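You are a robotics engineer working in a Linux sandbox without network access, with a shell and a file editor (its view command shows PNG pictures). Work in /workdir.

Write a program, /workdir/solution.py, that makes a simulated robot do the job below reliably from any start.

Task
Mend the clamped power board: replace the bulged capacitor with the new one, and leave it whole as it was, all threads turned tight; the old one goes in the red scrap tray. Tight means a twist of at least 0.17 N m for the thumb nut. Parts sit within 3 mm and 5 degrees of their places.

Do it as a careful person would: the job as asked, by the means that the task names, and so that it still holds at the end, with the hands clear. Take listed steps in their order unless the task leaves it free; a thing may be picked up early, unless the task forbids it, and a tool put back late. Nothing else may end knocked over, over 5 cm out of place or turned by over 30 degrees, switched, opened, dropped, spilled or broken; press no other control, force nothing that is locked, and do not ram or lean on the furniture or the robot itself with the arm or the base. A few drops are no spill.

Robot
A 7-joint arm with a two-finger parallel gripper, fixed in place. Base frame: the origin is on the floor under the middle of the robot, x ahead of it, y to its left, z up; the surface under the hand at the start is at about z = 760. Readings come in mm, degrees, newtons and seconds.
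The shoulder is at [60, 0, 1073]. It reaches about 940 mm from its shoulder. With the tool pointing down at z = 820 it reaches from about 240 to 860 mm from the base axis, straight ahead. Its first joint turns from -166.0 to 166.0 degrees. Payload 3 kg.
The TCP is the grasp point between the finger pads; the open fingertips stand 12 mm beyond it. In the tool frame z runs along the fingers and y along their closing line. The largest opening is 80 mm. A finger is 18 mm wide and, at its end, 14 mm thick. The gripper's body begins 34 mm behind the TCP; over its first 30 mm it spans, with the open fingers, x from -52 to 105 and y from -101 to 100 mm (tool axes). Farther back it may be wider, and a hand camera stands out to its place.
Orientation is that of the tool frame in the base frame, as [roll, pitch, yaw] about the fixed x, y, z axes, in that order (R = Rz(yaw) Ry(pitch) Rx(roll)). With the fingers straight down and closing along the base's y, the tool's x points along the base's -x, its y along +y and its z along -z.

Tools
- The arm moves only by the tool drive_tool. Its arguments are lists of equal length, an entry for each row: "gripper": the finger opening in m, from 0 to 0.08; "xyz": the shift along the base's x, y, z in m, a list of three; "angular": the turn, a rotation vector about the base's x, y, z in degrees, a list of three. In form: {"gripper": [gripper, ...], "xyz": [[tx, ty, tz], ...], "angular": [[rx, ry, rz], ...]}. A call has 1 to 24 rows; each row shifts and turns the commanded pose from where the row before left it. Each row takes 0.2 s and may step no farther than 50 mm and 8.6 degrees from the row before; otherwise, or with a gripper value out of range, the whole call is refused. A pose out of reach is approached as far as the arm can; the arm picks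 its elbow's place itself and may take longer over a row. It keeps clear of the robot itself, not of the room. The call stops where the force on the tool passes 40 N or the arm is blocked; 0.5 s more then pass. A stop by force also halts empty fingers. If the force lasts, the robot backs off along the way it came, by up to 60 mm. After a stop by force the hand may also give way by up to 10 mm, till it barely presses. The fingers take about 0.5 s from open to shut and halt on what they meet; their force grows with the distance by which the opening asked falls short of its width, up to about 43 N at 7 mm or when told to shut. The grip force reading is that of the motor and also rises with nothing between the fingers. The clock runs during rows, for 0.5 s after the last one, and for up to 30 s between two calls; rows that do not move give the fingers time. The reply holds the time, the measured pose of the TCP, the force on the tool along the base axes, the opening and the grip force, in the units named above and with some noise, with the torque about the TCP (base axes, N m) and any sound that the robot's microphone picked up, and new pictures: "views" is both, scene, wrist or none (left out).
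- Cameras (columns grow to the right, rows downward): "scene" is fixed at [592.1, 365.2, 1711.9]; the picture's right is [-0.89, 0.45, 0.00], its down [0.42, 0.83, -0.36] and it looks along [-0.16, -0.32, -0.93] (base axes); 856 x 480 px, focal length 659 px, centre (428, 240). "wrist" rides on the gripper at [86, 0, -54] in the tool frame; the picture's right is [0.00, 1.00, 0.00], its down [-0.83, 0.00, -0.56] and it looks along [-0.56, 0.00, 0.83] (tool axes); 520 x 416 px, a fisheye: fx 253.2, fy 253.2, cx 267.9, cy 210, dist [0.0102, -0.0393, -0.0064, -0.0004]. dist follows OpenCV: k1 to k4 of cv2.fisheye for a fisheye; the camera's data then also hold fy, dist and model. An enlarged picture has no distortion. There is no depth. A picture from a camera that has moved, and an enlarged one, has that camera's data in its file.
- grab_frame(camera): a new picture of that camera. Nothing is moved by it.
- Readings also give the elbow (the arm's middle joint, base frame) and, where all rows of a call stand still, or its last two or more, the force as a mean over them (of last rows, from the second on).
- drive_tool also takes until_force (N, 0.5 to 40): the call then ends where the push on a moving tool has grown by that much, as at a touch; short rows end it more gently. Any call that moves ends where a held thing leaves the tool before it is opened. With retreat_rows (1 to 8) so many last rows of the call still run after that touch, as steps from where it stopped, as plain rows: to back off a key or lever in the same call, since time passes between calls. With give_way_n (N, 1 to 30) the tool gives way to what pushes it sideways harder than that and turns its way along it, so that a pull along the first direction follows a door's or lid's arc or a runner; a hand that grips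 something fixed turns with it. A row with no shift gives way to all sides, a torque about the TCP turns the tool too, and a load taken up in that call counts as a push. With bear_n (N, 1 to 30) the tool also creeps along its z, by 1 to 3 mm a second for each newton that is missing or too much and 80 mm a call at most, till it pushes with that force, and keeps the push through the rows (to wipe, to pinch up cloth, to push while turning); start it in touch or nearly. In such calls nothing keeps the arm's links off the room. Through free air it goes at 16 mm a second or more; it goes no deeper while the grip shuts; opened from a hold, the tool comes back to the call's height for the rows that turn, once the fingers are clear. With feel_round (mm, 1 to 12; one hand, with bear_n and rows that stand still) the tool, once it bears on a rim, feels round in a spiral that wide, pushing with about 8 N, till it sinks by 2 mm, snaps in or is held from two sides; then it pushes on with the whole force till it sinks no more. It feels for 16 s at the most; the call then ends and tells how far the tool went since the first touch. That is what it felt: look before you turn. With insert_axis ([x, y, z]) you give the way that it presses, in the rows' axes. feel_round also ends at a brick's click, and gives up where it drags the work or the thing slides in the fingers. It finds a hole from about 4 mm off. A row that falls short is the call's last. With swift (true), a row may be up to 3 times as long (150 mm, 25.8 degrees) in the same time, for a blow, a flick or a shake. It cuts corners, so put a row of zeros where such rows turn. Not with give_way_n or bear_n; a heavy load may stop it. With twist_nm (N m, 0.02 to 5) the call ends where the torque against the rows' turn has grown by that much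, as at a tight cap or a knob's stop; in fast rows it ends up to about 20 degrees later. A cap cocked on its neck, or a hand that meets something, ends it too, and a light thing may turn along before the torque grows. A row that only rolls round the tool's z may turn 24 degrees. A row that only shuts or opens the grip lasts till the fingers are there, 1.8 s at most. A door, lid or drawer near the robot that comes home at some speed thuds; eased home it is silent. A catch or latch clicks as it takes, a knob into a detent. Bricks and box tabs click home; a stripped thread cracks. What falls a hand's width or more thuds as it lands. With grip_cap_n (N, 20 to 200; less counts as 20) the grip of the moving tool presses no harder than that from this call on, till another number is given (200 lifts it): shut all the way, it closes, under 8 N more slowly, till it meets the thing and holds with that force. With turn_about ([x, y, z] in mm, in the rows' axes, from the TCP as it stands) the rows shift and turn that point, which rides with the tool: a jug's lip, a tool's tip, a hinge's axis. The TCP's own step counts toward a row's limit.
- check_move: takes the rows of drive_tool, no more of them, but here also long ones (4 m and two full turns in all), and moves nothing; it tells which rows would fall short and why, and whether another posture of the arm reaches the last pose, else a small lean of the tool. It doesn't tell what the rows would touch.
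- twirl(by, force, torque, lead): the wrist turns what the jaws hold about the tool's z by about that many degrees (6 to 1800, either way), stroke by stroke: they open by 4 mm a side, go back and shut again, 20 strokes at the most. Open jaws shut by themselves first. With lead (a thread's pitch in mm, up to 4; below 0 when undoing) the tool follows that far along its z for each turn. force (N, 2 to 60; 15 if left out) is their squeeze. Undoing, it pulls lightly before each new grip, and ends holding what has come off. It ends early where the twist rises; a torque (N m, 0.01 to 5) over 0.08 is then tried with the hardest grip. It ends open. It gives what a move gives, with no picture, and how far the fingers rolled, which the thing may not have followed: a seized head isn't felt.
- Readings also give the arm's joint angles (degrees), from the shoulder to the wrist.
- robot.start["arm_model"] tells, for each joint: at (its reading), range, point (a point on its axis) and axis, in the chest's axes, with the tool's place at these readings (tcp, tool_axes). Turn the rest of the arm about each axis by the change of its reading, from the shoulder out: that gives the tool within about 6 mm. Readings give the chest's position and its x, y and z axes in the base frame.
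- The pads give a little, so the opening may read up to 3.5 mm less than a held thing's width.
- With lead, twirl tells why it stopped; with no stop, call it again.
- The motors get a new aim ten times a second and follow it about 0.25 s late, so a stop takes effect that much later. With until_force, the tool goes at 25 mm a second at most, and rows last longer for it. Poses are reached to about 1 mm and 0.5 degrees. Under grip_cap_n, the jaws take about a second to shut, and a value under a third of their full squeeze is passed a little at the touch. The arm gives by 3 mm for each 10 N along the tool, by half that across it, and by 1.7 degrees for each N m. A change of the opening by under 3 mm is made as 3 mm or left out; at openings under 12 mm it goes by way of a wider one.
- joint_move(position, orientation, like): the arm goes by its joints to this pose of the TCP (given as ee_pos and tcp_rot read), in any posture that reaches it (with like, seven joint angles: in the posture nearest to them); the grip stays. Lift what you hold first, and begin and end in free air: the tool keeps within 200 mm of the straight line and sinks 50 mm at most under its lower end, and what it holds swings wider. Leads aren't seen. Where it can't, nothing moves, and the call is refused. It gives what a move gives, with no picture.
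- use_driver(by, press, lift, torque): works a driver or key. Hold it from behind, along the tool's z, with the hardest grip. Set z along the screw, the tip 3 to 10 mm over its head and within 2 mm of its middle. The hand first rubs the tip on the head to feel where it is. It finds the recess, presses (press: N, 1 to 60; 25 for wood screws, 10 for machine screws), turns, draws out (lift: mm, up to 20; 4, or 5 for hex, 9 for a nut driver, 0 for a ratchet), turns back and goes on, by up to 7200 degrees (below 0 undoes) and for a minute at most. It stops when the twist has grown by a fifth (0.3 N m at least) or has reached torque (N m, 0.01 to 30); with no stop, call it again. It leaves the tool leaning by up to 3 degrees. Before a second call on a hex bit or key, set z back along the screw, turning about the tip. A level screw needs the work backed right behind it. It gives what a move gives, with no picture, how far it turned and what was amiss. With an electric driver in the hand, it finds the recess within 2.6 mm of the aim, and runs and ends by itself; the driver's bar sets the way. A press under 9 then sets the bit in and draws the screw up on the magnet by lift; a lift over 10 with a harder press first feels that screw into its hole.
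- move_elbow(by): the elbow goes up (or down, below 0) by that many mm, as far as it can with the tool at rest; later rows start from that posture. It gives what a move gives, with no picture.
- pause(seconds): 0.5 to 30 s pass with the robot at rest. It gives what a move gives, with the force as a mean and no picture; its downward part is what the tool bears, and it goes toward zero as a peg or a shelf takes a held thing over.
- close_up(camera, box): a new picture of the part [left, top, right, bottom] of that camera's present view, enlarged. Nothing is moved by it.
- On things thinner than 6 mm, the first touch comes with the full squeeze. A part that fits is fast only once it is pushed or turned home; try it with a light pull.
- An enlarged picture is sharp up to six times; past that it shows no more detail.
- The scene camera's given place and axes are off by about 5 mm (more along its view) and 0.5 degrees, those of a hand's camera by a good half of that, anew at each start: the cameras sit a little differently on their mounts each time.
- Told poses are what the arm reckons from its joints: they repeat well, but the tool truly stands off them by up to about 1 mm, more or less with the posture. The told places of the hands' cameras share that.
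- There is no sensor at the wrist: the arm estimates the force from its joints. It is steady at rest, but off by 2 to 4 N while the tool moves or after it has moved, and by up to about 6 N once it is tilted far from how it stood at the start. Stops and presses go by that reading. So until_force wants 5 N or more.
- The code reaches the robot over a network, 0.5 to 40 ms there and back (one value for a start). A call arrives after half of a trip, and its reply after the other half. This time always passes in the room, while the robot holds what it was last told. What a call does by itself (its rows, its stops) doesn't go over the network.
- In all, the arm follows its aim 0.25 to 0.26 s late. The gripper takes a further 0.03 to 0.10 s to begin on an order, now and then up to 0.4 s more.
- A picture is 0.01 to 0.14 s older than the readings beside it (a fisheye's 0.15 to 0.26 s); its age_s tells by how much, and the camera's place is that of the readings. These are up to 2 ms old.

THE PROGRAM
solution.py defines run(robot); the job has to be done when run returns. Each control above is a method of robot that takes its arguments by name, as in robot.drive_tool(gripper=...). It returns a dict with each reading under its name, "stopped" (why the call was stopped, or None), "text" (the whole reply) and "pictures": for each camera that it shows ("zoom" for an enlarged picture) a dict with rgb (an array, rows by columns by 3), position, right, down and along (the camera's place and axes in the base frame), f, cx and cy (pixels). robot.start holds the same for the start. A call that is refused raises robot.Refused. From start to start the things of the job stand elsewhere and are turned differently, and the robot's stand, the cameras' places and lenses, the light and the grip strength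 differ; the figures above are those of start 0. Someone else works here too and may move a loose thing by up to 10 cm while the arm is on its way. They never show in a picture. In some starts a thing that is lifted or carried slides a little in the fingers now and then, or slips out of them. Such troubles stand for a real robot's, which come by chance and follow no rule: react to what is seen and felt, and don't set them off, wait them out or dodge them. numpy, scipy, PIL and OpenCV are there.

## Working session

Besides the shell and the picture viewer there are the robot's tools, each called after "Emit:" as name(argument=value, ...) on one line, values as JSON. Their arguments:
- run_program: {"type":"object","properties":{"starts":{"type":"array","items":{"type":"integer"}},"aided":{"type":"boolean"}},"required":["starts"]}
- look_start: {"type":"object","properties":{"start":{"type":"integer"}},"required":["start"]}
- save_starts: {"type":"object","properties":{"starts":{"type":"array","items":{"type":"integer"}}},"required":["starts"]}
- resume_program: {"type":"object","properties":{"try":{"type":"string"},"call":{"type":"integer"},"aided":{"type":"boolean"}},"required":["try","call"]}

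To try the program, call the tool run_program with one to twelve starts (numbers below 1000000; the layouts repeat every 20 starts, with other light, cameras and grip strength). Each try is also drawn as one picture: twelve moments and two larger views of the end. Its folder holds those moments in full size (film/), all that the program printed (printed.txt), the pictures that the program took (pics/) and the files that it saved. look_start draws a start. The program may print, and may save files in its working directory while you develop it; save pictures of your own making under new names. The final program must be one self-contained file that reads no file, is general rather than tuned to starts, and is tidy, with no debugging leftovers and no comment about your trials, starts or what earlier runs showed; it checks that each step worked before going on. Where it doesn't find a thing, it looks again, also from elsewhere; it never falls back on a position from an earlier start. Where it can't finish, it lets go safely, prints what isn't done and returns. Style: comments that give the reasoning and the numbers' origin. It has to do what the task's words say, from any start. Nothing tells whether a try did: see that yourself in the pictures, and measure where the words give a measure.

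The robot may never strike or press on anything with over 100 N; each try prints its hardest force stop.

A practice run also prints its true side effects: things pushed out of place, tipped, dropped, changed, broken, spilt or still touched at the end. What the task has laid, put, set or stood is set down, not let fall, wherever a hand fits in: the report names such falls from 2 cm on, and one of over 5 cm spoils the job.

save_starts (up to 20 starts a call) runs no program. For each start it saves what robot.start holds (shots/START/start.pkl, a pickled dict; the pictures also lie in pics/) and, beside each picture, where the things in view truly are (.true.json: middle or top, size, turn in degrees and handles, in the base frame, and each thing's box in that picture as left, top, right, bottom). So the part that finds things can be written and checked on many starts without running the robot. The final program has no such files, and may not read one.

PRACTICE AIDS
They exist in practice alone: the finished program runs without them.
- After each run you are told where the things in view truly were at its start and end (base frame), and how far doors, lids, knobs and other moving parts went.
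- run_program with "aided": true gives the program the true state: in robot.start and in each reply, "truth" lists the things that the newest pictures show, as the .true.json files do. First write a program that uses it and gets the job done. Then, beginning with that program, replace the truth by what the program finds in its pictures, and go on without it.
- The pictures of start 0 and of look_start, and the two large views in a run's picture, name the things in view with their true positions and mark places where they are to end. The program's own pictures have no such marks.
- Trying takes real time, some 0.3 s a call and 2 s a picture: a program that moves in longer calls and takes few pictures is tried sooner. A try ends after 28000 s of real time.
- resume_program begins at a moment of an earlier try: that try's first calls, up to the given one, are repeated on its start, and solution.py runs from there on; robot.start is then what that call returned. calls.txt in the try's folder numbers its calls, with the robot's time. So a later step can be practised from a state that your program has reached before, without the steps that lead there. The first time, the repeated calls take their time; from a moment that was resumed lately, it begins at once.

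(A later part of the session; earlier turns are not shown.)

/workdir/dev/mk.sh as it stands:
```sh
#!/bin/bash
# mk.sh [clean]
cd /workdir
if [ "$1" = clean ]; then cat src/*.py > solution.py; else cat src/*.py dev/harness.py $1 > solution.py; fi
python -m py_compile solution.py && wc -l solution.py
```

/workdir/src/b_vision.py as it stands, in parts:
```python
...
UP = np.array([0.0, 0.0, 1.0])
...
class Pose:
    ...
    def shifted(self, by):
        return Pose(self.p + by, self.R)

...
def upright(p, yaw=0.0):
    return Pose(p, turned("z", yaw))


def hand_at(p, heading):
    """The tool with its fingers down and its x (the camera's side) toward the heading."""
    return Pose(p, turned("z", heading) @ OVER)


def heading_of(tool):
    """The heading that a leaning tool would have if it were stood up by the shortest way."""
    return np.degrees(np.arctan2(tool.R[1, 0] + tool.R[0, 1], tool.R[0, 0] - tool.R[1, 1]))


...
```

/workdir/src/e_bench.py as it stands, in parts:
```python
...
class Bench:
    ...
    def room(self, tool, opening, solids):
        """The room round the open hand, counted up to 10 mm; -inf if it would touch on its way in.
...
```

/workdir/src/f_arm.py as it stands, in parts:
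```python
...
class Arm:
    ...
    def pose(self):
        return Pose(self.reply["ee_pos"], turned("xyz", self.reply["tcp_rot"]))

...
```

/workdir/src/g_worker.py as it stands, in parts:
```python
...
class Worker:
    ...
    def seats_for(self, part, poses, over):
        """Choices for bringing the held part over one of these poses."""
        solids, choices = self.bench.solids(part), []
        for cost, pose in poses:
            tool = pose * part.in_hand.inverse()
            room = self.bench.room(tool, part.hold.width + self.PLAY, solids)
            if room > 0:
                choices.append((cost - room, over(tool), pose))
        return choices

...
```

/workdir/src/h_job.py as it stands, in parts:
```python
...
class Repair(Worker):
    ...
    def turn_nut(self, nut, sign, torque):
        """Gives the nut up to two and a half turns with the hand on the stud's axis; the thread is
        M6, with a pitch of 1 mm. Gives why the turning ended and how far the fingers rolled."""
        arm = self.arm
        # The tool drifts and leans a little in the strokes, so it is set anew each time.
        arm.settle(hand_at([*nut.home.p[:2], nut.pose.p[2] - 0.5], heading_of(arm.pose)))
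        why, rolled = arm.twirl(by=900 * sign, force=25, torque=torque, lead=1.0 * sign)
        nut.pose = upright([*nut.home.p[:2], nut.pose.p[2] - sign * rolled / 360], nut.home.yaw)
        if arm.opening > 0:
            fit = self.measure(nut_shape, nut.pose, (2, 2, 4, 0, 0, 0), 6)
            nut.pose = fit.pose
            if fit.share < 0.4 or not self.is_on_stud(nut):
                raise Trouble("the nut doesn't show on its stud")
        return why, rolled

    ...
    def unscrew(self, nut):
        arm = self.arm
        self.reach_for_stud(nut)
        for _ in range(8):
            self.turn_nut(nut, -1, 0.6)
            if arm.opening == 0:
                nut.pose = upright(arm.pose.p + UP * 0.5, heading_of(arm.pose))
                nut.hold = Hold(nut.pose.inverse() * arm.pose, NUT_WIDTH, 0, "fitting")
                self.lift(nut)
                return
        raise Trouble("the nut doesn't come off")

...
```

Emit:
run_program(starts=[8,6,11], aided=true)

```text
start 8: the program ran to its end; ended at 264 s after 75 calls; force stops 0; side effects: none; picture: runs/027_start8/film.png
truly, at the start (base frame, mm): hold-down bar middle [510.0, -170.0, 830.0], turned -90.0 degrees; new capacitor middle [438.0, -371.0, 785.0], turned -83.0 degrees; thumb nut middle [510.0, -76.0, 841.0], turned -90.0 degrees; thumb nut middle [510.0, -264.0, 841.0], turned -90.0 degrees; bulged capacitor middle [510.0, -170.0, 806.0], turned -90.0 degrees; scrap top [530.0, 55.0, 764.0], turned -90.0 degrees; red scrap tray middle [530.0, 55.0, 775.0], turned -90.0 degrees
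truly, at the end (base frame, mm): hold-down bar middle [510.0, -170.0, 830.0], turned -90.0 degrees; new capacitor middle [438.0, -371.0, 785.0], turned -83.0 degrees; thumb nut middle [510.0, -76.0, 841.0], turned -90.0 degrees; thumb nut middle [510.0, -264.0, 847.0], turned -78.0 degrees; bulged capacitor middle [510.0, -170.0, 806.0], turned -90.0 degrees; scrap top [530.0, 55.0, 764.0], turned -90.0 degrees; capacitor holder middle [438.0, -371.0, 768.0], turned -83.0 degrees; small parts cabinet middle [755.0, -60.0, 884.0], turned 90.0 degrees; red scrap tray middle [530.0, 55.0, 775.0], turned -90.0 degrees
Trying again: the hand can't get there.
Trying again: the hand can't get there.
Trying again: the hand can't get there.
Trying again: the hand can't get there.
Trying again: the hand can't get there.
Trying again: the hand can't get there.
Trying again: the hand can't get there.
Trying again: the hand can't get there.
Trying again: the hand can't get there.
Trying again: the hand can't get there.
Trying again: the hand can't get there.
Trying again: the hand can't get there.
Trying again: the hand can't get there.
Trying again: the hand can't get there.
Stopped: the hand can't get there. Not done: take off the first nut; take off the second nut; lift off the bar; put the bulged capacitor in the tray; fit the new capacitor; put the bar back; tighten the first nut; tighten the second nut; see that the bulged capacitor is still in the tray.
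While letting go: the hand can't get there.

start 6: the program ran to its end; ended at 282 s after 78 calls; force stops 0; side effects: none; picture: runs/027_start6/film.png
truly, at the start (base frame, mm): hold-down bar middle [410.0, 240.0, 830.0], turned -45.0 degrees; new capacitor middle [559.0, 41.0, 785.0], turned -41.0 degrees; thumb nut middle [344.0, 307.0, 841.0], turned -45.0 degrees; thumb nut middle [477.0, 174.0, 841.0], turned -45.0 degrees; bulged capacitor middle [410.0, 240.0, 806.0], turned -45.0 degrees; scrap top [265.0, 414.0, 764.0], turned -45.0 degrees; capacitor holder middle [559.0, 41.0, 768.0], turned -41.0 degrees
truly, at the end (base frame, mm): hold-down bar middle [410.0, 240.0, 830.0], turned -45.0 degrees; new capacitor middle [559.0, 41.0, 785.0], turned -41.0 degrees; thumb nut middle [344.0, 307.0, 841.0], turned -45.0 degrees; thumb nut middle [477.0, 174.0, 847.0], turned 166.0 degrees; bulged capacitor middle [410.0, 240.0, 806.0], turned -45.0 degrees; scrap top [265.0, 414.0, 764.0], turned -45.0 degrees; capacitor holder middle [559.0, 41.0, 768.0], turned -41.0 degrees; small parts cabinet middle [506.0, 491.0, 884.0], turned 135.0 degrees; red scrap tray middle [265.0, 414.0, 775.0], turned -45.0 degrees
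Trying again: the hand can't get there.
Trying again: the hand can't get there.
Trying again: the hand can't get there.
Trying again: the hand can't get there.
Trying again: the hand can't get there.
Trying again: the hand can't get there.
Trying again: the hand can't get there.
Trying again: the hand can't get there.
Trying again: the hand can't get there.
Trying again: the hand can't get there.
Trying again: the hand can't get there.
Trying again: the hand can't get there.
Trying again: the hand can't get there.
Trying again: the hand can't get there.
Stopped: the hand can't get there. Not done: take off the first nut; take off the second nut; lift off the bar; put the bulged capacitor in the tray; fit the new capacitor; put the bar back; tighten the first nut; tighten the second nut; see that the bulged capacitor is still in the tray.
While letting go: the hand can't get there.

start 11: the program ran to its end; ended at 279 s after 75 calls; force stops 0; side effects: none; picture: runs/027_start11/film.png
truly, at the start (base frame, mm): hold-down bar middle [410.0, -220.0, 830.0], turned -90.0 degrees; new capacitor middle [369.0, -445.0, 785.0], turned -67.0 degrees; thumb nut middle [410.0, -126.0, 841.0], turned -90.0 degrees; thumb nut middle [410.0, -314.0, 841.0], turned -90.0 degrees; bulged capacitor middle [410.0, -220.0, 806.0], turned -90.0 degrees; scrap top [430.0, 5.0, 764.0], turned -90.0 degrees; red scrap tray middle [430.0, 5.0, 775.0], turned -90.0 degrees; small parts cabinet middle [655.0, -110.0, 884.0], turned 90.0 degrees
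truly, at the end (base frame, mm): hold-down bar middle [410.0, -220.0, 830.0], turned -90.0 degrees; new capacitor middle [369.0, -445.0, 785.0], turned -67.0 degrees; thumb nut middle [410.0, -126.0, 841.0], turned -90.0 degrees; thumb nut middle [410.0, -314.0, 847.0], turned 78.0 degrees; bulged capacitor middle [410.0, -220.0, 806.0], turned -90.0 degrees; scrap top [430.0, 5.0, 764.0], turned -90.0 degrees; capacitor holder middle [369.0, -445.0, 768.0], turned -67.0 degrees; small parts cabinet middle [655.0, -110.0, 884.0], turned 90.0 degrees; red scrap tray middle [430.0, 5.0, 775.0], turned -90.0 degrees
Trying again: the hand can't get there.
Trying again: the hand can't get there.
Trying again: the hand can't get there.
Trying again: the hand can't get there.
Trying again: the hand can't get there.
Trying again: the hand can't get there.
Trying again: the hand can't get there.
Trying again: the hand can't get there.
Trying again: the hand can't get there.
Trying again: the hand can't get there.
Trying again: the hand can't get there.
Trying again: the hand can't get there.
Trying again: the hand can't get there.
Trying again: the hand can't get there.
Stopped: the hand can't get there. Not done: take off the first nut; take off the second nut; lift off the bar; put the bulged capacitor in the tray; fit the new capacitor; put the bar back; tighten the first nut; tighten the second nut; see that the bulged capacitor is still in the tray.
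While letting go: the hand can't get there.
```

```bash
cd /workdir; grep -v "close_up\|steady" runs/027_start8/log.txt | tail -62 | head -50 | cut -c1-220
```

```text
      FIT  nut_shape [13] (-93.0 -1.5 91.8|91.0 r0.0 p0.0) d [ 0.37  0.   -0.58] hand [ -0.09  -0.26 -28.23] 0.95 {'foot': 1.0, 'hole': 1.0, 'rim': 0.96, 'side': 0.67}
15 t14 go<calibrate<survey (-92.9 -1.4 119.7|-170.0 r0.1 p-0.4) F [1.0, -1.0, -0.9] w 79.9 0.1 q7 67.0  
      FIT  nut_shape [17] (-94.0 0.0 91.8|91.0 r0.0 p0.0) d [ 0.37 -0.35 -0.02] hand [  0.78  -1.7  -27.95] 0.92 {'foot': 0.92, 'hole': 1.0, 'rim': 0.96, 'side': 0.5}
19 t20 go<calibrate<survey (-94.9 0.4 119.6|-9.9 r-0.2 p0.1) F [-0.3, -1.2, 0.3] w 79.9 0.2 q7 -90.8  
      FIT  nut_shape [21] (-91.0 -0.5 92.0|91.0 r0.0 p0.0) d [-0.33 -0.34  0.24] hand [  4.09  -0.08 -27.6 ] 0.90 {'foot': 0.83, 'hole': 1.0, 'rim': 0.98, 'side': 0.42}
23 t23 go<calibrate<survey (95.9 2.9 120.2|-10.1 r-0.3 p0.3) F [0.1, 1.3, 0.0] w 79.9 0.0 q7 -118.0  
      FIT  nut_shape [25] (96.7 2.8 92.0|91.0 r0.0 p0.0) d [-0.04 -0.54  0.92] hand [  1.23   0.13 -28.3 ] 0.92 {'foot': 0.92, 'hole': 1.0, 'rim': 0.98, 'side': 0.42}
27 t26 go<calibrate<survey (96.3 2.8 120.6|-89.9 r0.1 p0.1) F [0.7, -0.4, -0.5] w 79.9 0.1 q7 -42.9  
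      FIT  nut_shape [29] (95.2 1.8 91.9|91.0 r0.0 p0.0) d [ 0.09  0.06 -0.15] hand [  1.06  -1.1  -28.84] 0.98 {'foot': 1.0, 'hole': 1.0, 'rim': 1.0, 'side': 0.83}
31 t30 go<calibrate<survey (96.0 1.9 119.6|-170.2 r0.0 p-0.0) F [0.4, -0.2, 0.4] w 79.9 0.0 q7 29.6  
      FIT  nut_shape [33] (94.1 3.2 91.4|91.0 r0.0 p0.0) d [-0.11 -0.47 -0.42] hand [  1.68  -1.67 -28.17] 0.89 {'foot': 0.92, 'hole': 1.0, 'rim': 0.98, 'side': 0.17}
35 t34 go<travel<view_from<overview<remember<survey (-161.3 -14.9 279.9|-90.0 r0.4 p-0.2) F [-0.1, -0.9, -1.4] w 19.9 0.1 q7 16.0  
37 grab_frame look<overview<remember<survey
39 t38 go<travel<view_from<overview<remember<survey (160.0 -14.6 280.0|-89.9 r-0.2 p0.2) F [0.5, -0.9, 0.0] w 19.9 0.1 q7 -20.5  
41 grab_frame look<overview<remember<survey
43 t41 go<travel<view_from<overview<remember<survey (0.0 -14.8 279.4|-90.1 r0.1 p0.2) F [0.4, -1.7, -0.6] w 19.9 0.0 q7 -1.8  
45 grab_frame look<overview<remember<survey
47 t44 go<travel<view_from<find_bulged<survey (-0.5 -0.2 124.8|-90.0 r-0.2 p-0.3) F [-0.3, -0.4, -0.3] w 19.9 0.0 q7 -2.1  
==== STEP thumb nut take_off after call 49
51 t48 go<travel<view_from<overview<remember (-0.5 -14.6 280.1|-89.9 r-0.1 p-0.2) F [1.5, -0.6, -1.0] w 19.9 0.1 q7 -40.7  
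53 grab_frame look<overview<remember
55 t52 go<travel<reach_for_stud<unscrew<take_off (93.8 0.0 111.3|-89.9 r0.0 p-0.2) F [-0.3, 0.3, -0.1] w 37.9 0.0 q7 -6.5  
56 t53 shift<feel_to<travel<reach_for_stud<unscrew<ta (94.1 0.0 104.8|-89.9 r0.0 p-0.1) F [0.4, -0.8, 0.8] w 37.9 0.0 q7 -5.8  
57 t54 go<settle<turn_nut<unscrew<take_off (93.9 -0.2 86.9|-89.9 r0.0 p-0.1) F [1.2, -0.8, 0.4] w 37.9 0.1 q7 -3.7  
58 t118 twirl<turn_nut<unscrew<take_off (93.4 0.4 89.5|90.5 r-0.2 p-0.1) F [1.4, 0.1, -1.2] w 37.4 0.0 q7 -166.4 {'fingers rolled': -900.0} 
      TRUTH thumb nut(94 0 84|178 t0)
      FIT  nut_shape [60] (94.2 0.4 91.0|-90.0 r0.0 p0.0) d [0.82 0.11 0.49] hand [-0.05 -0.72  1.5 ] 0.89 {'foot': 0.92, 'hole': 1.0, 'rim': 0.9, 'side': 0.5}
61 t121 go<settle<turn_nut<unscrew<take_off (93.7 0.2 90.7|90.5 r-0.2 p-0.1) F [0.3, 0.5, -1.2] w 37.4 0.0 q7 -166.4  
62 t193 twirl<turn_nut<unscrew<take_off (93.3 0.0 92.7|90.7 r-0.4 p-0.2) F [-0.3, -1.0, 0.1] w 37.2 0.1 q7 -166.5 {'fingers rolled': -900.0} 
      TRUTH thumb nut(94 0 86|-6 t0)
      FIT  nut_shape [64] (93.9 0.3 93.4|-90.0 r0.0 p0.0) d [ 0.04 -0.09 -0.08] hand [ 0.26 -0.62  0.71] 0.90 {'foot': 0.92, 'hole': 1.0, 'rim': 0.87, 'side': 0.75}
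65 t196 go<settle<turn_nut<unscrew<take_off (94.5 0.0 92.6|90.7 r0.1 p-0.1) F [-0.1, -0.7, -0.4] w 37.2 0.1 q7 -167.0  
66 t197 go<settle<turn_nut<unscrew<take_off (93.5 0.1 92.8|90.7 r0.1 p-0.1) F [0.4, -1.2, 0.0] w 37.2 0.0 q7 -166.9  
67 t198 go<settle<turn_nut<unscrew<take_off (94.8 -0.1 93.3|90.7 r0.1 p0.4) F [1.3, -0.5, -0.8] w 37.2 0.1 q7 -167.1  
68 t229 twirl<turn_nut<unscrew<take_off (93.1 0.4 99.4|110.8 r-0.4 p0.7) F [-0.2, -0.3, -1.9] w 23.0 21.2 q7 -186.3 {'fingers rolled': -380.0} it has come off its thread and is still held
      TRUTH thumb nut(94 0 92|12 t0)
69 t230 grip<lift<unscrew<take_off (93.1 0.4 99.3|110.8 r-0.4 p0.7) F [-0.3, -0.2, -2.0] w 22.8 36.5 q7 -186.3  
70 t232 shift<lift<unscrew<take_off (92.6 0.6 121.6|110.8 r-0.4 p0.7) F [0.7, -0.4, -2.6] w 22.8 37.3 q7 -187.2  
      TRUTH thumb nut(93 0 115|12 t0)
!!! TROUBLE the hand can't get there
!!! TROUBLE the hand can't get there
!!! TROUBLE the hand can't get there
!!! TROUBLE the hand can't get there
!!! TROUBLE the hand can't get there
!!! TROUBLE the hand can't get there
!!! TROUBLE the hand can't get there
!!! TROUBLE the hand can't get there
!!! TROUBLE the hand can't get there
!!! TROUBLE the hand can't get there
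!!! TROUBLE the hand can't get there
```

```bash
cd /workdir; python - <<'E'
s=open('src/h_job.py').read()
s=s.replace("hand_at([*nut.home.p[:2], nut.pose.p[2] - 0.5], heading_of(arm.pose))","hand_at([*nut.home.p[:2], nut.pose.p[2] + 0.5], heading_of(arm.pose))")
s=s.replace("nut.pose = upright(arm.pose.p + UP * 0.5, heading_of(arm.pose))","nut.pose = upright(arm.pose.p - UP * 0.5, heading_of(arm.pose))")
open('src/h_job.py','w').write(s)
s=open('src/g_worker.py').read()
s=s.replace("room = self.bench.room(tool, part.hold.width + self.PLAY, solids)\n            if room > 0:\n                choices.append((cost - room, over(tool), pose))","room = self.bench.room(tool.shifted(UP * 2), part.hold.width + self.PLAY, solids)\n            if room > 0:\n                choices.append((cost - room, over(tool), pose))")
open('src/g_worker.py','w').write(s)
E
dev/mk.sh
```

```text
1579 solution.py
```

Emit:
run_program(starts=[8,6,11], aided=true)

```text
start 8: the program ran to its end; ended at 2809 s after 2124 calls; force stops 0; side effects: none; picture: runs/028_start8/film.png
truly, at the start (base frame, mm): hold-down bar middle [510.0, -170.0, 830.0], turned -90.0 degrees; new capacitor middle [438.0, -371.0, 785.0], turned -83.0 degrees; thumb nut middle [510.0, -76.0, 841.0], turned -90.0 degrees; thumb nut middle [510.0, -264.0, 841.0], turned -90.0 degrees; bulged capacitor middle [510.0, -170.0, 806.0], turned -90.0 degrees; scrap top [530.0, 55.0, 764.0], turned -90.0 degrees; red scrap tray middle [530.0, 55.0, 775.0], turned -90.0 degrees
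truly, at the end (base frame, mm): hold-down bar middle [410.0, -9.0, 764.0], turned -90.0 degrees; new capacitor middle [466.0, -431.0, 772.0], turned -136.0 degrees; thumb nut middle [415.0, -171.0, 767.0], turned 84.0 degrees; thumb nut middle [520.0, -371.0, 767.0], turned -138.0 degrees; bulged capacitor middle [508.0, 53.0, 776.0], turned -90.0 degrees; scrap top [530.0, 55.0, 764.0], turned -90.0 degrees; capacitor holder middle [443.0, -371.0, 768.0], turned -83.0 degrees
Trying again: the new capacitor doesn't go in.
Trying again: the new capacitor doesn't go in.
Trying again: the new capacitor doesn't go in.
Trying again: the new capacitor doesn't go in.
Trying again: the new capacitor doesn't go in.
Trying again: the new capacitor doesn't go in.
Trying again: the new capacitor doesn't go in.
Trying again: the new capacitor doesn't go in.
Trying again: the new capacitor doesn't go in.
Trying again: the new capacitor doesn't go in.
Trying again: the new capacitor doesn't go in.
Trying again: the new capacitor doesn't go in.
Trying again: the new capacitor doesn't go in.
Trying again: the new capacitor doesn't go in.
Stopped: the new capacitor doesn't go in. Not done: fit the new capacitor; put the bar back; tighten the first nut; tighten the second nut; see that the bulged capacitor is still in the tray.

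start 6: the program ran to its end; ended at 2776 s after 2053 calls; force stops 0; side effects: none; picture: runs/028_start6/film.png
truly, at the start (base frame, mm): hold-down bar middle [410.0, 240.0, 830.0], turned -45.0 degrees; new capacitor middle [559.0, 41.0, 785.0], turned -41.0 degrees; thumb nut middle [344.0, 307.0, 841.0], turned -45.0 degrees; thumb nut middle [477.0, 174.0, 841.0], turned -45.0 degrees; bulged capacitor middle [410.0, 240.0, 806.0], turned -45.0 degrees; scrap top [265.0, 414.0, 764.0], turned -45.0 degrees; capacitor holder middle [559.0, 41.0, 768.0], turned -41.0 degrees
truly, at the end (base frame, mm): hold-down bar middle [639.0, 187.0, 765.0], turned -90.0 degrees; new capacitor middle [572.0, -48.0, 781.0], turned 45.0 degrees; thumb nut middle [155.0, 353.0, 767.0], turned 82.0 degrees; thumb nut middle [459.0, 63.0, 767.0], turned -137.0 degrees; bulged capacitor middle [251.0, 394.0, 776.0], turned -45.0 degrees; scrap top [265.0, 414.0, 764.0], turned -45.0 degrees; capacitor holder middle [561.0, 41.0, 768.0], turned -41.0 degrees
Trying again: the new capacitor doesn't go in.
Trying again: the new capacitor doesn't go in.
Trying again: the new capacitor doesn't go in.
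Trying again: the new capacitor doesn't go in.
Trying again: the new capacitor doesn't go in.
Trying again: the new capacitor doesn't go in.
Trying again: the new capacitor doesn't go in.
Trying again: the new capacitor doesn't go in.
Trying again: the new capacitor doesn't go in.
Trying again: the new capacitor doesn't go in.
Trying again: the new capacitor doesn't go in.
Trying again: the new capacitor doesn't go in.
Trying again: the new capacitor doesn't go in.
Trying again: the new capacitor doesn't go in.
Stopped: the new capacitor doesn't go in. Not done: fit the new capacitor; put the bar back; tighten the first nut; tighten the second nut; see that the bulged capacitor is still in the tray.

start 11: the program ran to its end; ended at 1330 s after 719 calls; force stops 1, the hardest at 50 N; side effects: none; picture: runs/028_start11/film.png
truly, at the start (base frame, mm): hold-down bar middle [410.0, -220.0, 830.0], turned -90.0 degrees; new capacitor middle [369.0, -445.0, 785.0], turned -67.0 degrees; thumb nut middle [410.0, -126.0, 841.0], turned -90.0 degrees; thumb nut middle [410.0, -314.0, 841.0], turned -90.0 degrees; bulged capacitor middle [410.0, -220.0, 806.0], turned -90.0 degrees; scrap top [430.0, 5.0, 764.0], turned -90.0 degrees; red scrap tray middle [430.0, 5.0, 775.0], turned -90.0 degrees; small parts cabinet middle [655.0, -110.0, 884.0], turned 90.0 degrees
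truly, at the end (base frame, mm): hold-down bar middle [409.0, -539.0, 764.0], turned 180.0 degrees; new capacitor middle [370.0, -443.0, 785.0], turned -150.0 degrees; thumb nut middle [316.0, -218.0, 767.0], turned -102.0 degrees; thumb nut middle [450.0, -420.0, 767.0], turned 34.0 degrees; bulged capacitor middle [412.0, 4.0, 776.0], turned -90.0 degrees; scrap top [430.0, 5.0, 764.0], turned -90.0 degrees; capacitor holder middle [370.0, -443.0, 768.0], turned -67.0 degrees
Trying again: the thumb nut is stuck.
Trying again: the new capacitor doesn't show in the fingers as it should.
Trying again: the new capacitor doesn't show in the fingers as it should.
Trying again: the new capacitor doesn't show in the fingers as it should.
Trying again: the new capacitor doesn't show in the fingers as it should.
Trying again: the new capacitor doesn't show in the fingers as it should.
Trying again: the new capacitor slipped out of the fingers.
Trying again: the new capacitor doesn't go in.
Trying again: the capacitor's stripe isn't to be seen.
Trying again: the capacitor's stripe isn't to be seen.
Trying again: the capacitor's stripe isn't to be seen.
Trying again: the capacitor's stripe isn't to be seen.
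Trying again: the capacitor's stripe isn't to be seen.
Trying again: the capacitor's stripe isn't to be seen.
Stopped: the capacitor's stripe isn't to be seen. Not done: fit the new capacitor; put the bar back; tighten the first nut; tighten the second nut; see that the bulged capacitor is still in the tray.
```

```bash
cd /workdir; cat > dev/lg.sh <<'E'
#!/bin/bash
# lg.sh rundir pattern count [nth]
f=$(ls -d /workdir/runs/$1* | head -1)/log.txt
n=$(grep -n -- "$2" $f | sed -n "${4:-1}p" | cut -d: -f1)
sed -n "$n,+$3p" $f | grep -v ' close_up \| grab_frame \| steady<' | grep -v "${X:-zzzz}" | sed 's/stopped in row/row/; s/the force on the tool changed by as much as was asked.*/touch/; s/<travel//; s/go<settle/settle/; s/shift<feel_to/feel/' | cut -c1-${W:-210}
E
dev/lg.sh 028_start8 "STEP new" 95
```

```text
==== STEP new capacitor plug_in after call 180
182 t575 go<view_from<overview<remember (0.9 -14.9 279.8|-89.9 r-0.2 p0.1) F [-0.1, 1.2, -0.6] w 20.2 0.0 q7 -2.1  
186 t579 go<view_from<face<is_still_at<find (197.1 -71.9 110.8|-90.1 r-0.1 p-0.0) F [0.1, 0.4, 1.9] w 60.2 0.1 q7 -16.7  
      FIT  cap_shape [188] (201.5 -72.0 46.3|0.0 r0.2 p-0.0) d [-0.72 -0.27  0.5 ] hand [ -0.06   4.4  -64.6 ] 0.74 {'disc': 1.0, 'foot': 0.17, 'rim': 1.0, 'side': 0.47}
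190 t581 go<view_from<find_stripe<find (201.1 -71.8 112.6|-90.1 r0.0 p-0.1) F [-0.7, 0.9, 0.1] w 60.2 0.0 q7 -16.9  
    >> find new capacitor (201.7 -72.1 46.2|6.7 r0.2 p0.0) mid [201.7  -72.05  25.71] cpu 1.2
    >> tip_over False cpu 0.0
194 t594 go<take<fetch<plug_in (201.1 -71.8 110.8|6.9 r0.1 p-0.2) F [0.5, 0.4, -1.4] w 40.3 0.1 q7 -103.9  
195 t597 feel<take<fetch<plug_in (201.6 -72.0 68.0|6.6 r0.1 p-0.2) F [-0.4, 1.0, 1.5] w 40.3 0.1 q7 -101.0  
      FIT  keyed_cap_shape [197] (201.9 -71.9 46.4|6.7 r0.2 p0.1) d [ 0.28 -0.17  0.19] hand [  0.37   0.05 -21.67] 0.65 {'disc': 0.88, 'foot': 0.0, 'rim': 0.52, 'side': 0.91}
198 t600 settle<take<fetch<plug_in (201.8 -72.0 64.7|6.6 r0.2 p0.3) F [0.6, 0.0, 0.8] w 34.3 0.0 q7 -101.3  
199 t603 feel<take<fetch<plug_in (202.6 -71.6 36.6|6.6 r0.2 p0.3) F [1.2, -1.1, 1.2] w 34.3 0.1 q7 -99.7  
200 t604 grip<lift<take<fetch<plug_in (202.6 -71.7 36.5|6.6 r0.2 p0.3) F [1.1, -1.0, 1.2] w 24.2 37.9 q7 -99.7  
      TRUTH new capacitor(201 -72 26|7 t0)
201 t606 shift<lift<take<fetch<plug_in (201.9 -71.1 58.6|6.7 r0.2 p0.3) F [-0.7, -0.4, -1.5] w 24.2 38.2 q7 -100.8  
      TRUTH new capacitor(201 -72 48|7 t0)
    >> take new capacitor fitting w25.0 tool [  0.   0. -10.] [0. 0. 0.] cpu 8.5
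203 t608 shift<plug_in (201.7 -71.7 130.8|6.7 r0.2 p0.3) F [0.2, -0.7, -0.9] w 24.2 37.9 q7 -105.5  
      TRUTH new capacitor(201 -72 120|7 t0)
204 t609 go<plug_in (1.3 -0.1 130.8|0.1 r0.0 p0.1) F [0.0, -0.7, -0.7] w 24.2 38.2 q7 -75.4  
      TRUTH new capacitor(-0 0 120|-0 t0)
205 t612 feel<plug_in (1.5 -0.2 111.0|0.1 r0.0 p0.1) F [-0.1, 0.0, 1.0] w 24.2 37.8 q7 -74.0  
      TRUTH new capacitor(-0 0 100|-0 t0)
      FIT  socket_shape [207] (0.0 -0.0 30.2|0.0 r0.0 p0.0) d [ 0.02 -0.11  0.16] hand [ -1.36   0.14 -80.91] 1.00 {'holes': 1.0, 'ring': 1.0}
208 t614 go<lower_into<plug_in (0.2 0.1 70.1|-0.4 r-0.0 p0.2) F [-0.2, -0.7, 0.8] w 24.2 38.2 q7 -69.8  
      TRUTH new capacitor(-1 0 60|-0 t0)
      TRUTH new capacitor(-1 -1 60|-0 t0)
      FIT  keyed_cap_shape [210] (0.3 -0.4 81.0|-0.3 r-0.3 p-0.1) d [-0.27 -0.47  0.7 ] hand [-0.26 -0.27 10.63] 0.85 {'disc': 1.0, 'foot': 1.0, 'rim': 0.66, 'side': 0.72}
    >> check_hold off nominal 0.7 mm 0.4 deg cpu 0.4
211 t617 settle<lower_into<plug_in (-0.3 0.2 63.4|0.1 r0.5 p0.2) F [0.7, -0.9, 0.1] w 24.2 38.2 q7 -69.4  
      TRUTH new capacitor(-1 0 53|-0 t0)
212 t618 settle<lower_into<plug_in (0.9 0.4 63.3|-0.3 r0.1 p0.5) F [-0.1, -0.1, -0.1] w 24.2 38.0 q7 -69.6  
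      TRUTH new capacitor(-0 0 53|-0 t0)
213 t620 settle<lower_into<plug_in (0.0 0.1 64.2|-0.3 r0.1 p0.5) F [-0.1, -0.5, 0.3] w 24.2 37.9 q7 -69.6  
      TRUTH new capacitor(-1 0 54|-0 t0)
214 t621 feel<lower_into<plug_in (0.9 0.4 61.3|-0.2 r0.1 p0.4) F [0.1, -0.3, 2.4] w 24.2 38.5 q7 -69.4  row 4: touch
      TRUTH new capacitor(-0 0 51|-0 t0)
215 t622 feel<lower_into<plug_in (0.8 0.4 61.3|-0.2 r0.2 p0.3) F [1.1, -0.9, 0.7] w 24.2 38.1 q7 -69.2  row 3: touch
216 t623 feel<lower_into<plug_in (0.8 0.4 61.3|-0.2 r0.2 p0.3) F [1.4, -0.5, 1.1] w 24.2 37.8 q7 -69.2  row 3: touch
217 t624 shift<lower_into<plug_in (-0.8 0.3 68.7|-0.3 r0.2 p0.3) F [1.0, 0.1, -2.0] w 24.2 38.1 q7 -69.7  
      TRUTH new capacitor(-2 0 58|-0 t0)
218 t625 go<lower_into<plug_in (0.5 -0.1 70.9|0.2 r0.2 p0.3) F [0.4, -0.5, -1.1] w 24.2 38.0 q7 -70.4  
      FIT  keyed_cap_shape [220] (0.3 0.0 81.1|0.3 r-0.0 p-0.3) d [ 0.41 -0.   -0.34] hand [-0.26  0.14 10.29] 0.85 {'disc': 1.0, 'foot': 1.0, 'rim': 0.66, 'side': 0.72}
    >> check_hold off nominal 0.4 mm 0.7 deg cpu 0.3
221 t627 settle<lower_into<plug_in (0.3 0.0 63.7|-0.3 r0.6 p0.3) F [-0.6, -1.0, 1.3] w 24.2 37.9 q7 -69.1  
      TRUTH new capacitor(-1 0 53|-0 t1)
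222 t629 settle<lower_into<plug_in (0.4 0.1 63.6|-0.3 r0.1 p0.8) F [0.5, -0.3, 0.5] w 24.2 38.0 q7 -69.8  
223 t630 feel<lower_into<plug_in (0.9 0.3 61.1|-0.3 r0.1 p0.8) F [0.1, -0.7, 1.6] w 24.2 38.7 q7 -69.6  row 4: touch
224 t631 feel<lower_into<plug_in (0.9 0.3 61.2|-0.3 r0.1 p0.7) F [0.5, -1.1, 1.3] w 24.2 38.5 q7 -69.6  row 2: touch
225 t632 feel<lower_into<plug_in (0.8 0.3 61.3|-0.3 r0.1 p0.7) F [1.1, -1.0, 1.6] w 24.2 37.6 q7 -69.6  row 3: touch
226 t633 shift<lower_into<plug_in (0.0 -0.1 68.7|-0.3 r0.1 p0.8) F [-0.2, -0.3, -1.9] w 24.2 38.1 q7 -70.1  
      TRUTH new capacitor(-1 0 58|-0 t0)
227 t634 go<lower_into<plug_in (-0.1 0.0 70.8|0.2 r0.1 p0.8) F [0.3, -0.1, -2.4] w 24.2 38.1 q7 -70.7  
      FIT  keyed_cap_shape [229] (-0.2 -0.1 81.1|0.4 r-0.1 p0.1) d [-0.28  0.04  0.07] hand [-0.3  -0.13 10.36] 0.83 {'disc': 0.98, 'foot': 1.0, 'rim': 0.59, 'side': 0.75}
    >> check_hold off nominal 0.5 mm 0.7 deg cpu 0.3
230 t637 settle<lower_into<plug_in (1.5 0.0 64.1|-0.3 r0.1 p0.7) F [-0.1, 0.0, 1.8] w 24.2 37.7 q7 -69.8  
231 t638 feel<lower_into<plug_in (1.0 0.3 61.2|-0.2 r0.1 p0.8) F [0.2, 0.0, 2.3] w 24.2 37.7 q7 -69.6  row 4: touch
232 t639 feel<lower_into<plug_in (1.0 0.3 61.3|-0.2 r0.1 p0.8) F [0.6, 0.3, 2.5] w 24.2 38.0 q7 -69.6  row 3: touch
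233 t640 feel<lower_into<plug_in (1.0 0.3 61.0|-0.2 r0.1 p0.8) F [1.3, 0.0, 2.0] w 24.2 37.4 q7 -69.5  row 2: touch
      TRUTH new capacitor(-0 0 50|-0 t0)
234 t641 shift<lower_into<plug_in (1.7 0.0 69.2|-0.3 r0.1 p0.7) F [1.0, 0.6, -0.3] w 24.2 38.4 q7 -70.3  
      TRUTH new capacitor(-0 0 59|-0 t0)
235 t642 go<lower_into<plug_in (0.6 -0.2 70.1|-0.3 r0.1 p0.7) F [-0.4, -0.4, 0.2] w 24.2 37.8 q7 -70.2  
      FIT  keyed_cap_shape [237] (0.5 -0.3 80.6|-0.1 r-0.0 p0.1) d [ 0.1  -0.26  0.27] hand [-0.33 -0.16 10.62] 0.84 {'disc': 1.0, 'foot': 1.0, 'rim': 0.61, 'side': 0.75}
    >> check_hold off nominal 0.7 mm 0.6 deg cpu 0.3
238 t645 settle<lower_into<plug_in (-1.6 -0.4 63.9|0.1 r0.4 p0.5) F [-0.4, 0.5, 0.0] w 24.2 38.5 q7 -69.3  
      TRUTH new capacitor(-3 0 53|-0 t0)
239 t646 settle<lower_into<plug_in (-0.5 0.5 63.3|-0.1 r0.2 p0.4) F [0.2, -1.8, 0.5] w 24.2 38.0 q7 -69.2  
240 t647 settle<lower_into<plug_in (-0.5 0.5 63.3|-0.1 r0.2 p0.4) F [0.1, -1.8, 0.6] w 24.2 38.2 q7 -69.2  
241 t648 feel<lower_into<plug_in (-1.0 0.4 63.1|0.0 r0.2 p0.4) F [0.6, -2.2, 0.3] w 24.2 37.4 q7 -69.2  row 2: touch
      TRUTH new capacitor(-2 0 52|-1 t2)
242 t650 feel<lower_into<plug_in (-0.5 0.4 61.2|0.0 r0.2 p0.4) F [0.1, -1.7, 2.2] w 24.2 38.1 q7 -69.1  row 4: touch
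      TRUTH new capacitor(-1 0 51|-1 t2)
243 t651 feel<lower_into<plug_in (-0.5 0.4 61.0|0.0 r0.2 p0.3) F [1.0, -2.2, 1.5] w 24.2 38.5 q7 -69.0  row 3: touch
244 t652 shift<lower_into<plug_in (-1.4 0.0 69.0|-0.1 r0.2 p0.7) F [0.6, 0.1, -2.0] w 24.2 37.8 q7 -69.8  
      TRUTH new capacitor(-2 0 58|-1 t2)
245 t652 go<lower_into<plug_in (1.3 0.2 70.4|-0.1 r0.2 p0.7) F [0.9, 0.5, -0.8] w 24.2 37.8 q7 -70.3  
      TRUTH new capacitor(1 0 60|-1 t2)
```

```bash
cd /workdir; n=$(grep -n "is stuck" runs/028_start11/log.txt | head -1 | cut -d: -f1); sed -n "$((n-18)),$((n+12))p" runs/028_start11/log.txt | grep -v "close_up\|steady" | cut -c1-240; grep -n "limit at" runs/028_start11/log.txt | cut -c1-250
```

```text
      FIT  nut_shape [86] (199.9 39.6 13.6|45.3 r0.1 p-0.1) d [ 0.25  0.44 -0.44] hand [  0.19  -0.66 -98.94] 0.92 {'foot': 0.96, 'hole': 1.0, 'rim': 0.88, 'side': 0.75}
    >> find thumb nut (199.9 39.6 13.6|-90.0 r-0.1 p0.1) mid [199.87  39.63   6.56] cpu 0.3
==== STEP thumb nut take_off after call 86
88 t276 go<travel<view_from<overview<remember (-0.3 -15.8 279.3|-90.0 r0.3 p0.1) F [0.9, -0.6, 1.7] w 19.5 0.2 q7 -7.5  
90 grab_frame look<overview<remember
92 t279 go<travel<reach_for_stud<unscrew<take_off (-94.3 0.1 112.0|-90.0 r0.1 p-0.1) F [1.0, -0.3, 0.5] w 37.5 0.0 q7 -2.9  
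93 t280 shift<feel_to<travel<reach_for_stud<unscrew<ta (-94.1 0.1 104.1|-90.0 r-0.0 p-0.1) F [0.2, 1.1, 1.1] w 37.5 0.0 q7 -5.3  
94 t282 go<settle<turn_nut<unscrew<take_off (-94.2 0.2 88.6|-90.0 r-0.0 p-0.0) F [0.6, -0.6, -0.4] w 37.5 0.1 q7 -14.6  
95 t302 twirl<turn_nut<unscrew<take_off (-92.0 1.0 88.7|28.2 r-0.6 p0.1) F [0.4, -1.3, 0.4] w 23.2 21.0 q7 -129.9 {'fingers rolled': -290.0} the force on the tool passed its limit at 50 N (the readings are from after the stop); the commande
      TRUTH thumb nut(-93 -0 82|-53 t0)
96 t303 grip<lift<unscrew<take_off (-92.0 1.0 88.7|27.6 r-0.7 p0.1) F [-9.4, -1.9, 15.1] w 22.8 44.7 q7 -130.1  
97 t304 shift<lift<unscrew<take_off (-93.2 0.3 90.1|27.9 r-0.3 p-0.1) F [0.3, -0.8, 0.9] w 21.5 39.9 q7 -127.3  stopped in row 3: the force on the tool changed by as much as was asked; the commanded pose now lies on the ro
      TRUTH thumb nut(-93 -0 82|-40 t0)
98 t306 grip<release<lift<unscrew<take_off (-93.6 1.0 90.1|27.3 r-0.4 p-0.1) F [0.6, 0.1, 0.6] w 26.5 0.1 q7 -127.0  
99 t307 grip<release<lift<unscrew<take_off (-93.6 1.0 90.1|27.3 r-0.3 p-0.1) F [0.7, 0.1, 0.6] w 32.5 0.0 q7 -127.0  
100 t308 shift<release<lift<unscrew<take_off (-93.3 1.3 120.5|27.4 r-0.4 p0.2) F [1.2, -0.5, 0.8] w 32.5 0.1 q7 -116.6  
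!!! TROUBLE the thumb nut is stuck
102 t312 go<travel<view_from<face<is_still_at<find (-93.5 -0.9 137.1|-90.1 r-0.0 p-0.3) F [-0.2, -0.3, -0.6] w 59.5 0.0 q7 -7.7  
      FIT  nut_shape [104] (-93.9 -0.3 89.3|28.5 r0.4 p-0.2) d [ 0.27  0.25 -0.27] hand [ -0.73  -0.57 -47.77] 0.93 {'foot': 1.0, 'hole': 1.0, 'rim': 0.94, 'side': 0.58}
    >> find thumb nut (-93.9 -0.3 89.3|-90.0 r0.0 p0.4) mid [-93.92  -0.24  82.33] cpu 0.2
106 t314 go<travel<reach_for_stud<unscrew<take_off (-93.5 -0.6 111.2|-89.9 r0.1 p0.3) F [0.7, -1.0, 0.7] w 37.5 0.0 q7 -11.4  
107 t315 shift<feel_to<travel<reach_for_stud<unscrew<ta (-93.5 0.1 105.6|-89.9 r0.1 p0.3) F [1.4, 1.2, 1.0] w 37.5 0.2 q7 -12.7  
108 t316 go<settle<turn_nut<unscrew<take_off (-94.5 -0.2 89.5|-89.9 r-0.1 p-0.3) F [0.7, -0.1, 0.8] w 37.5 0.2 q7 -17.7  
109 t318 go<settle<turn_nut<unscrew<take_off (-93.7 0.3 89.5|-89.9 r0.1 p0.4) F [0.6, -0.1, 0.8] w 37.5 0.1 q7 -17.8  
110 t319 go<settle<turn_nut<unscrew<take_off (-94.6 -0.3 90.6|-89.9 r-0.1 p-0.3) F [-0.1, 0.4, 0.4] w 37.5 0.0 q7 -17.3  
111 t385 twirl<turn_nut<unscrew<take_off (-93.3 0.0 92.6|80.2 r-1.1 p0.2) F [-0.2, 0.3, -0.1] w 37.2 0.1 q7 -185.5 {'fingers rolled': -890.0} 
      TRUTH thumb nut(-93 -0 85|132 t0)
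107:95 t302 twirl<turn_nut<unscrew<take_off (-92.0 1.0 88.7|28.2 r-0.6 p0.1) F [0.4, -1.3, 0.4] w 23.2 21.0 q7 -129.9 {'fingers rolled': -290.0} the force on the tool passed its limit at 50 N (the readings are from after the stop); the commanded pose
```

```bash
cd /workdir; X="TRUTH\|settle" dev/lg.sh 028_start11 "STEP new" 60; grep -n "FIT  recess" runs/028_start11/log.txt | cut -c1-220
```

```text
==== STEP new capacitor plug_in after call 199
201 t625 go<view_from<overview<remember (0.4 -14.6 280.8|-89.8 r-0.2 p0.2) F [0.5, -0.4, 0.5] w 20.0 0.1 q7 -10.9  
205 t629 go<view_from<face<is_still_at<find (220.7 -42.6 111.8|-90.1 r-0.4 p0.2) F [2.4, 2.2, -0.1] w 60.0 0.1 q7 -29.0  
      FIT  cap_shape [207] (224.4 -41.5 45.3|0.0 r0.1 p0.1) d [ 0.24  0.09 -0.62] hand [ -0.9    4.21 -66.71] 0.75 {'disc': 1.0, 'foot': 0.12, 'rim': 0.95, 'side': 0.62}
209 t631 go<view_from<find_stripe<find (223.5 -41.5 112.0|-90.1 r0.0 p-0.3) F [1.8, 1.0, 0.8] w 60.0 0.1 q7 -28.5  
213 t636 go<view_from<find_stripe<find (223.6 -41.5 112.1|0.2 r0.1 p0.1) F [3.0, -0.4, 0.0] w 60.0 0.1 q7 -109.8  
217 t643 go<view_from<find_stripe<find (223.6 -41.8 112.1|179.9 r-0.4 p0.0) F [1.9, 0.1, -0.1] w 60.0 0.0 q7 51.4  
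221 t650 go<view_from<find_stripe<find (224.0 -42.2 111.6|6.2 r0.1 p-0.2) F [1.8, -0.5, -0.5] w 60.0 0.0 q7 -115.1  
222 t652 go<view_from<find_stripe<find (224.2 -41.8 111.7|60.2 r-0.0 p-0.1) F [2.0, 0.0, -0.2] w 60.0 0.1 q7 -165.5  
226 t659 go<view_from<find_stripe<find (224.2 -41.4 112.1|-127.4 r0.2 p-0.1) F [0.7, -1.7, -0.4] w 60.0 0.0 q7 5.0  
227 t660 go<view_from<find_stripe<find (224.4 -41.7 112.2|-134.9 r0.2 p-0.1) F [1.4, 0.4, -0.6] w 60.0 0.0 q7 11.7  
231 t665 go<view_from<find_stripe<find (223.9 -41.7 112.6|-44.9 r0.3 p0.3) F [0.5, -0.2, -1.1] w 60.0 0.2 q7 -69.0  
    >> find new capacitor (224.7 -41.3 45.2|22.1 r-0.0 p-0.0) mid [224.69 -41.28  24.66] cpu 5.5
    >> tip_over False cpu 0.0
235 t678 go<take<fetch<plug_in (225.9 -41.6 112.1|-157.9 r-0.3 p-0.2) F [1.4, 0.3, 0.2] w 40.0 0.0 q7 31.5  
236 t681 feel<take<fetch<plug_in (225.9 -41.9 67.4|-157.7 r-0.3 p-0.2) F [1.6, -0.5, 0.8] w 40.0 0.2 q7 35.1  
      FIT  keyed_cap_shape [238] (224.0 -41.4 45.2|22.1 r-0.0 p0.0) d [ 0.14 -0.17  0.03] hand [  1.43  -1.09 -22.12] 0.63 {'disc': 0.91, 'foot': 0.0, 'rim': 0.55, 'side': 0.75}
242 t690 feel<take<fetch<plug_in (223.8 -41.4 35.3|-157.7 r-0.3 p-0.3) F [2.1, -0.1, -0.3] w 34.0 0.0 q7 38.4  
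243 t691 grip<lift<take<fetch<plug_in (223.8 -41.4 35.3|-157.7 r-0.3 p-0.3) F [2.0, -0.2, -0.3] w 24.0 46.9 q7 38.4  
244 t694 shift<lift<take<fetch<plug_in (224.5 -41.0 57.2|-157.7 r-0.3 p-0.3) F [1.2, 0.5, -1.6] w 23.8 47.6 q7 36.7  
    >> take new capacitor fitting w25.0 tool [  0.   0. -10.] [  0.   0. 180.] cpu 8.9
246 t695 shift<plug_in (223.9 -42.1 130.6|-157.8 r-0.3 p0.0) F [0.8, 0.3, 0.0] w 23.8 47.2 q7 29.4  
247 t697 go<plug_in (0.4 -0.1 131.9|-179.9 r-0.3 p-0.4) F [-0.6, -0.3, -0.3] w 23.8 46.8 q7 48.1  
248 t700 feel<plug_in (0.0 0.2 111.2|-179.9 r-0.3 p-0.4) F [0.4, 0.6, 0.8] w 23.8 46.5 q7 58.0  
      FIT  socket_shape [250] (-0.6 -0.4 29.6|0.0 r0.0 p0.0) d [-0.04 -0.32 -0.42] hand [  0.08   1.01 -81.72] 1.00 {'holes': 1.0, 'ring': 1.0}
251 t702 go<lower_into<plug_in (-0.3 -0.1 71.1|-179.8 r-0.4 p-0.1) F [0.6, -0.2, 1.4] w 23.8 47.1 q7 78.6  
      FIT  keyed_cap_shape [253] (-6.0 -0.6 79.9|-0.0 r1.3 p-0.7) d [-0.41 -1.88 -1.37] hand [5.8  0.41 8.52] 0.38 {'disc': 0.18, 'foot': 0.62, 'rim': 0.45, 'side': 0.47}
!!! TROUBLE the new capacitor doesn't show in the fingers as it should
255 t705 shift<park (-0.7 -0.0 130.0|-179.9 r-0.3 p-0.1) F [1.8, 0.8, -1.3] w 23.8 46.8 q7 46.3  
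309:      FIT  recess_shape [259] (224.5 -41.9 16.3|90.0 r0.0 p0.0) d [-0.22 -0.14  0.41] hand [   0.39    4.57 -105.27] 0.58 {'floor': 0.35, 'rim': 0.69, 'well': 0.56}
325:      FIT  recess_shape [268] (224.5 -41.9 16.5|90.0 r0.0 p0.0) d [-0.3  -0.09  0.57] hand [  -0.33    3.84 -104.52] 0.65 {'floor': 0.4, 'rim': 0.79, 'well': 0.59}
340:      FIT  recess_shape [277] (224.5 -41.6 16.3|90.0 r0.0 p0.0) d [-0.03 -0.16  0.44] hand [   0.46    4.23 -104.36] 0.68 {'floor': 0.7, 'rim': 0.75, 'well': 0.56}
353:      FIT  recess_shape [286] (224.8 -42.1 16.3|90.0 r0.0 p0.0) d [-0.    0.16  0.4 ] hand [  -0.24    3.9  -104.89] 0.64 {'floor': 0.6, 'rim': 0.73, 'well': 0.53}
368:      FIT  recess_shape [295] (224.5 -41.5 16.1|90.0 r0.0 p0.0) d [ 0.79 -0.09  0.24] hand [  -0.84    4.1  -105.44] 0.63 {'floor': 0.85, 'rim': 0.58, 'well': 0.56}
411:      FIT  recess_shape [328] (224.5 -41.6 16.4|90.0 r0.0 p0.0) d [ 0.3  -0.22  0.52] hand [-38.32  -3.37 -87.95] 0.79 {'floor': 0.75, 'rim': 0.88, 'well': 0.69}
643:      FIT  recess_shape [473] (222.8 -40.4 16.1|90.0 r0.0 p0.0) d [ 0.82 -0.02  0.19] hand [   0.08    3.74 -104.53] 0.65 {'floor': 0.85, 'rim': 0.6, 'well': 0.59}
```

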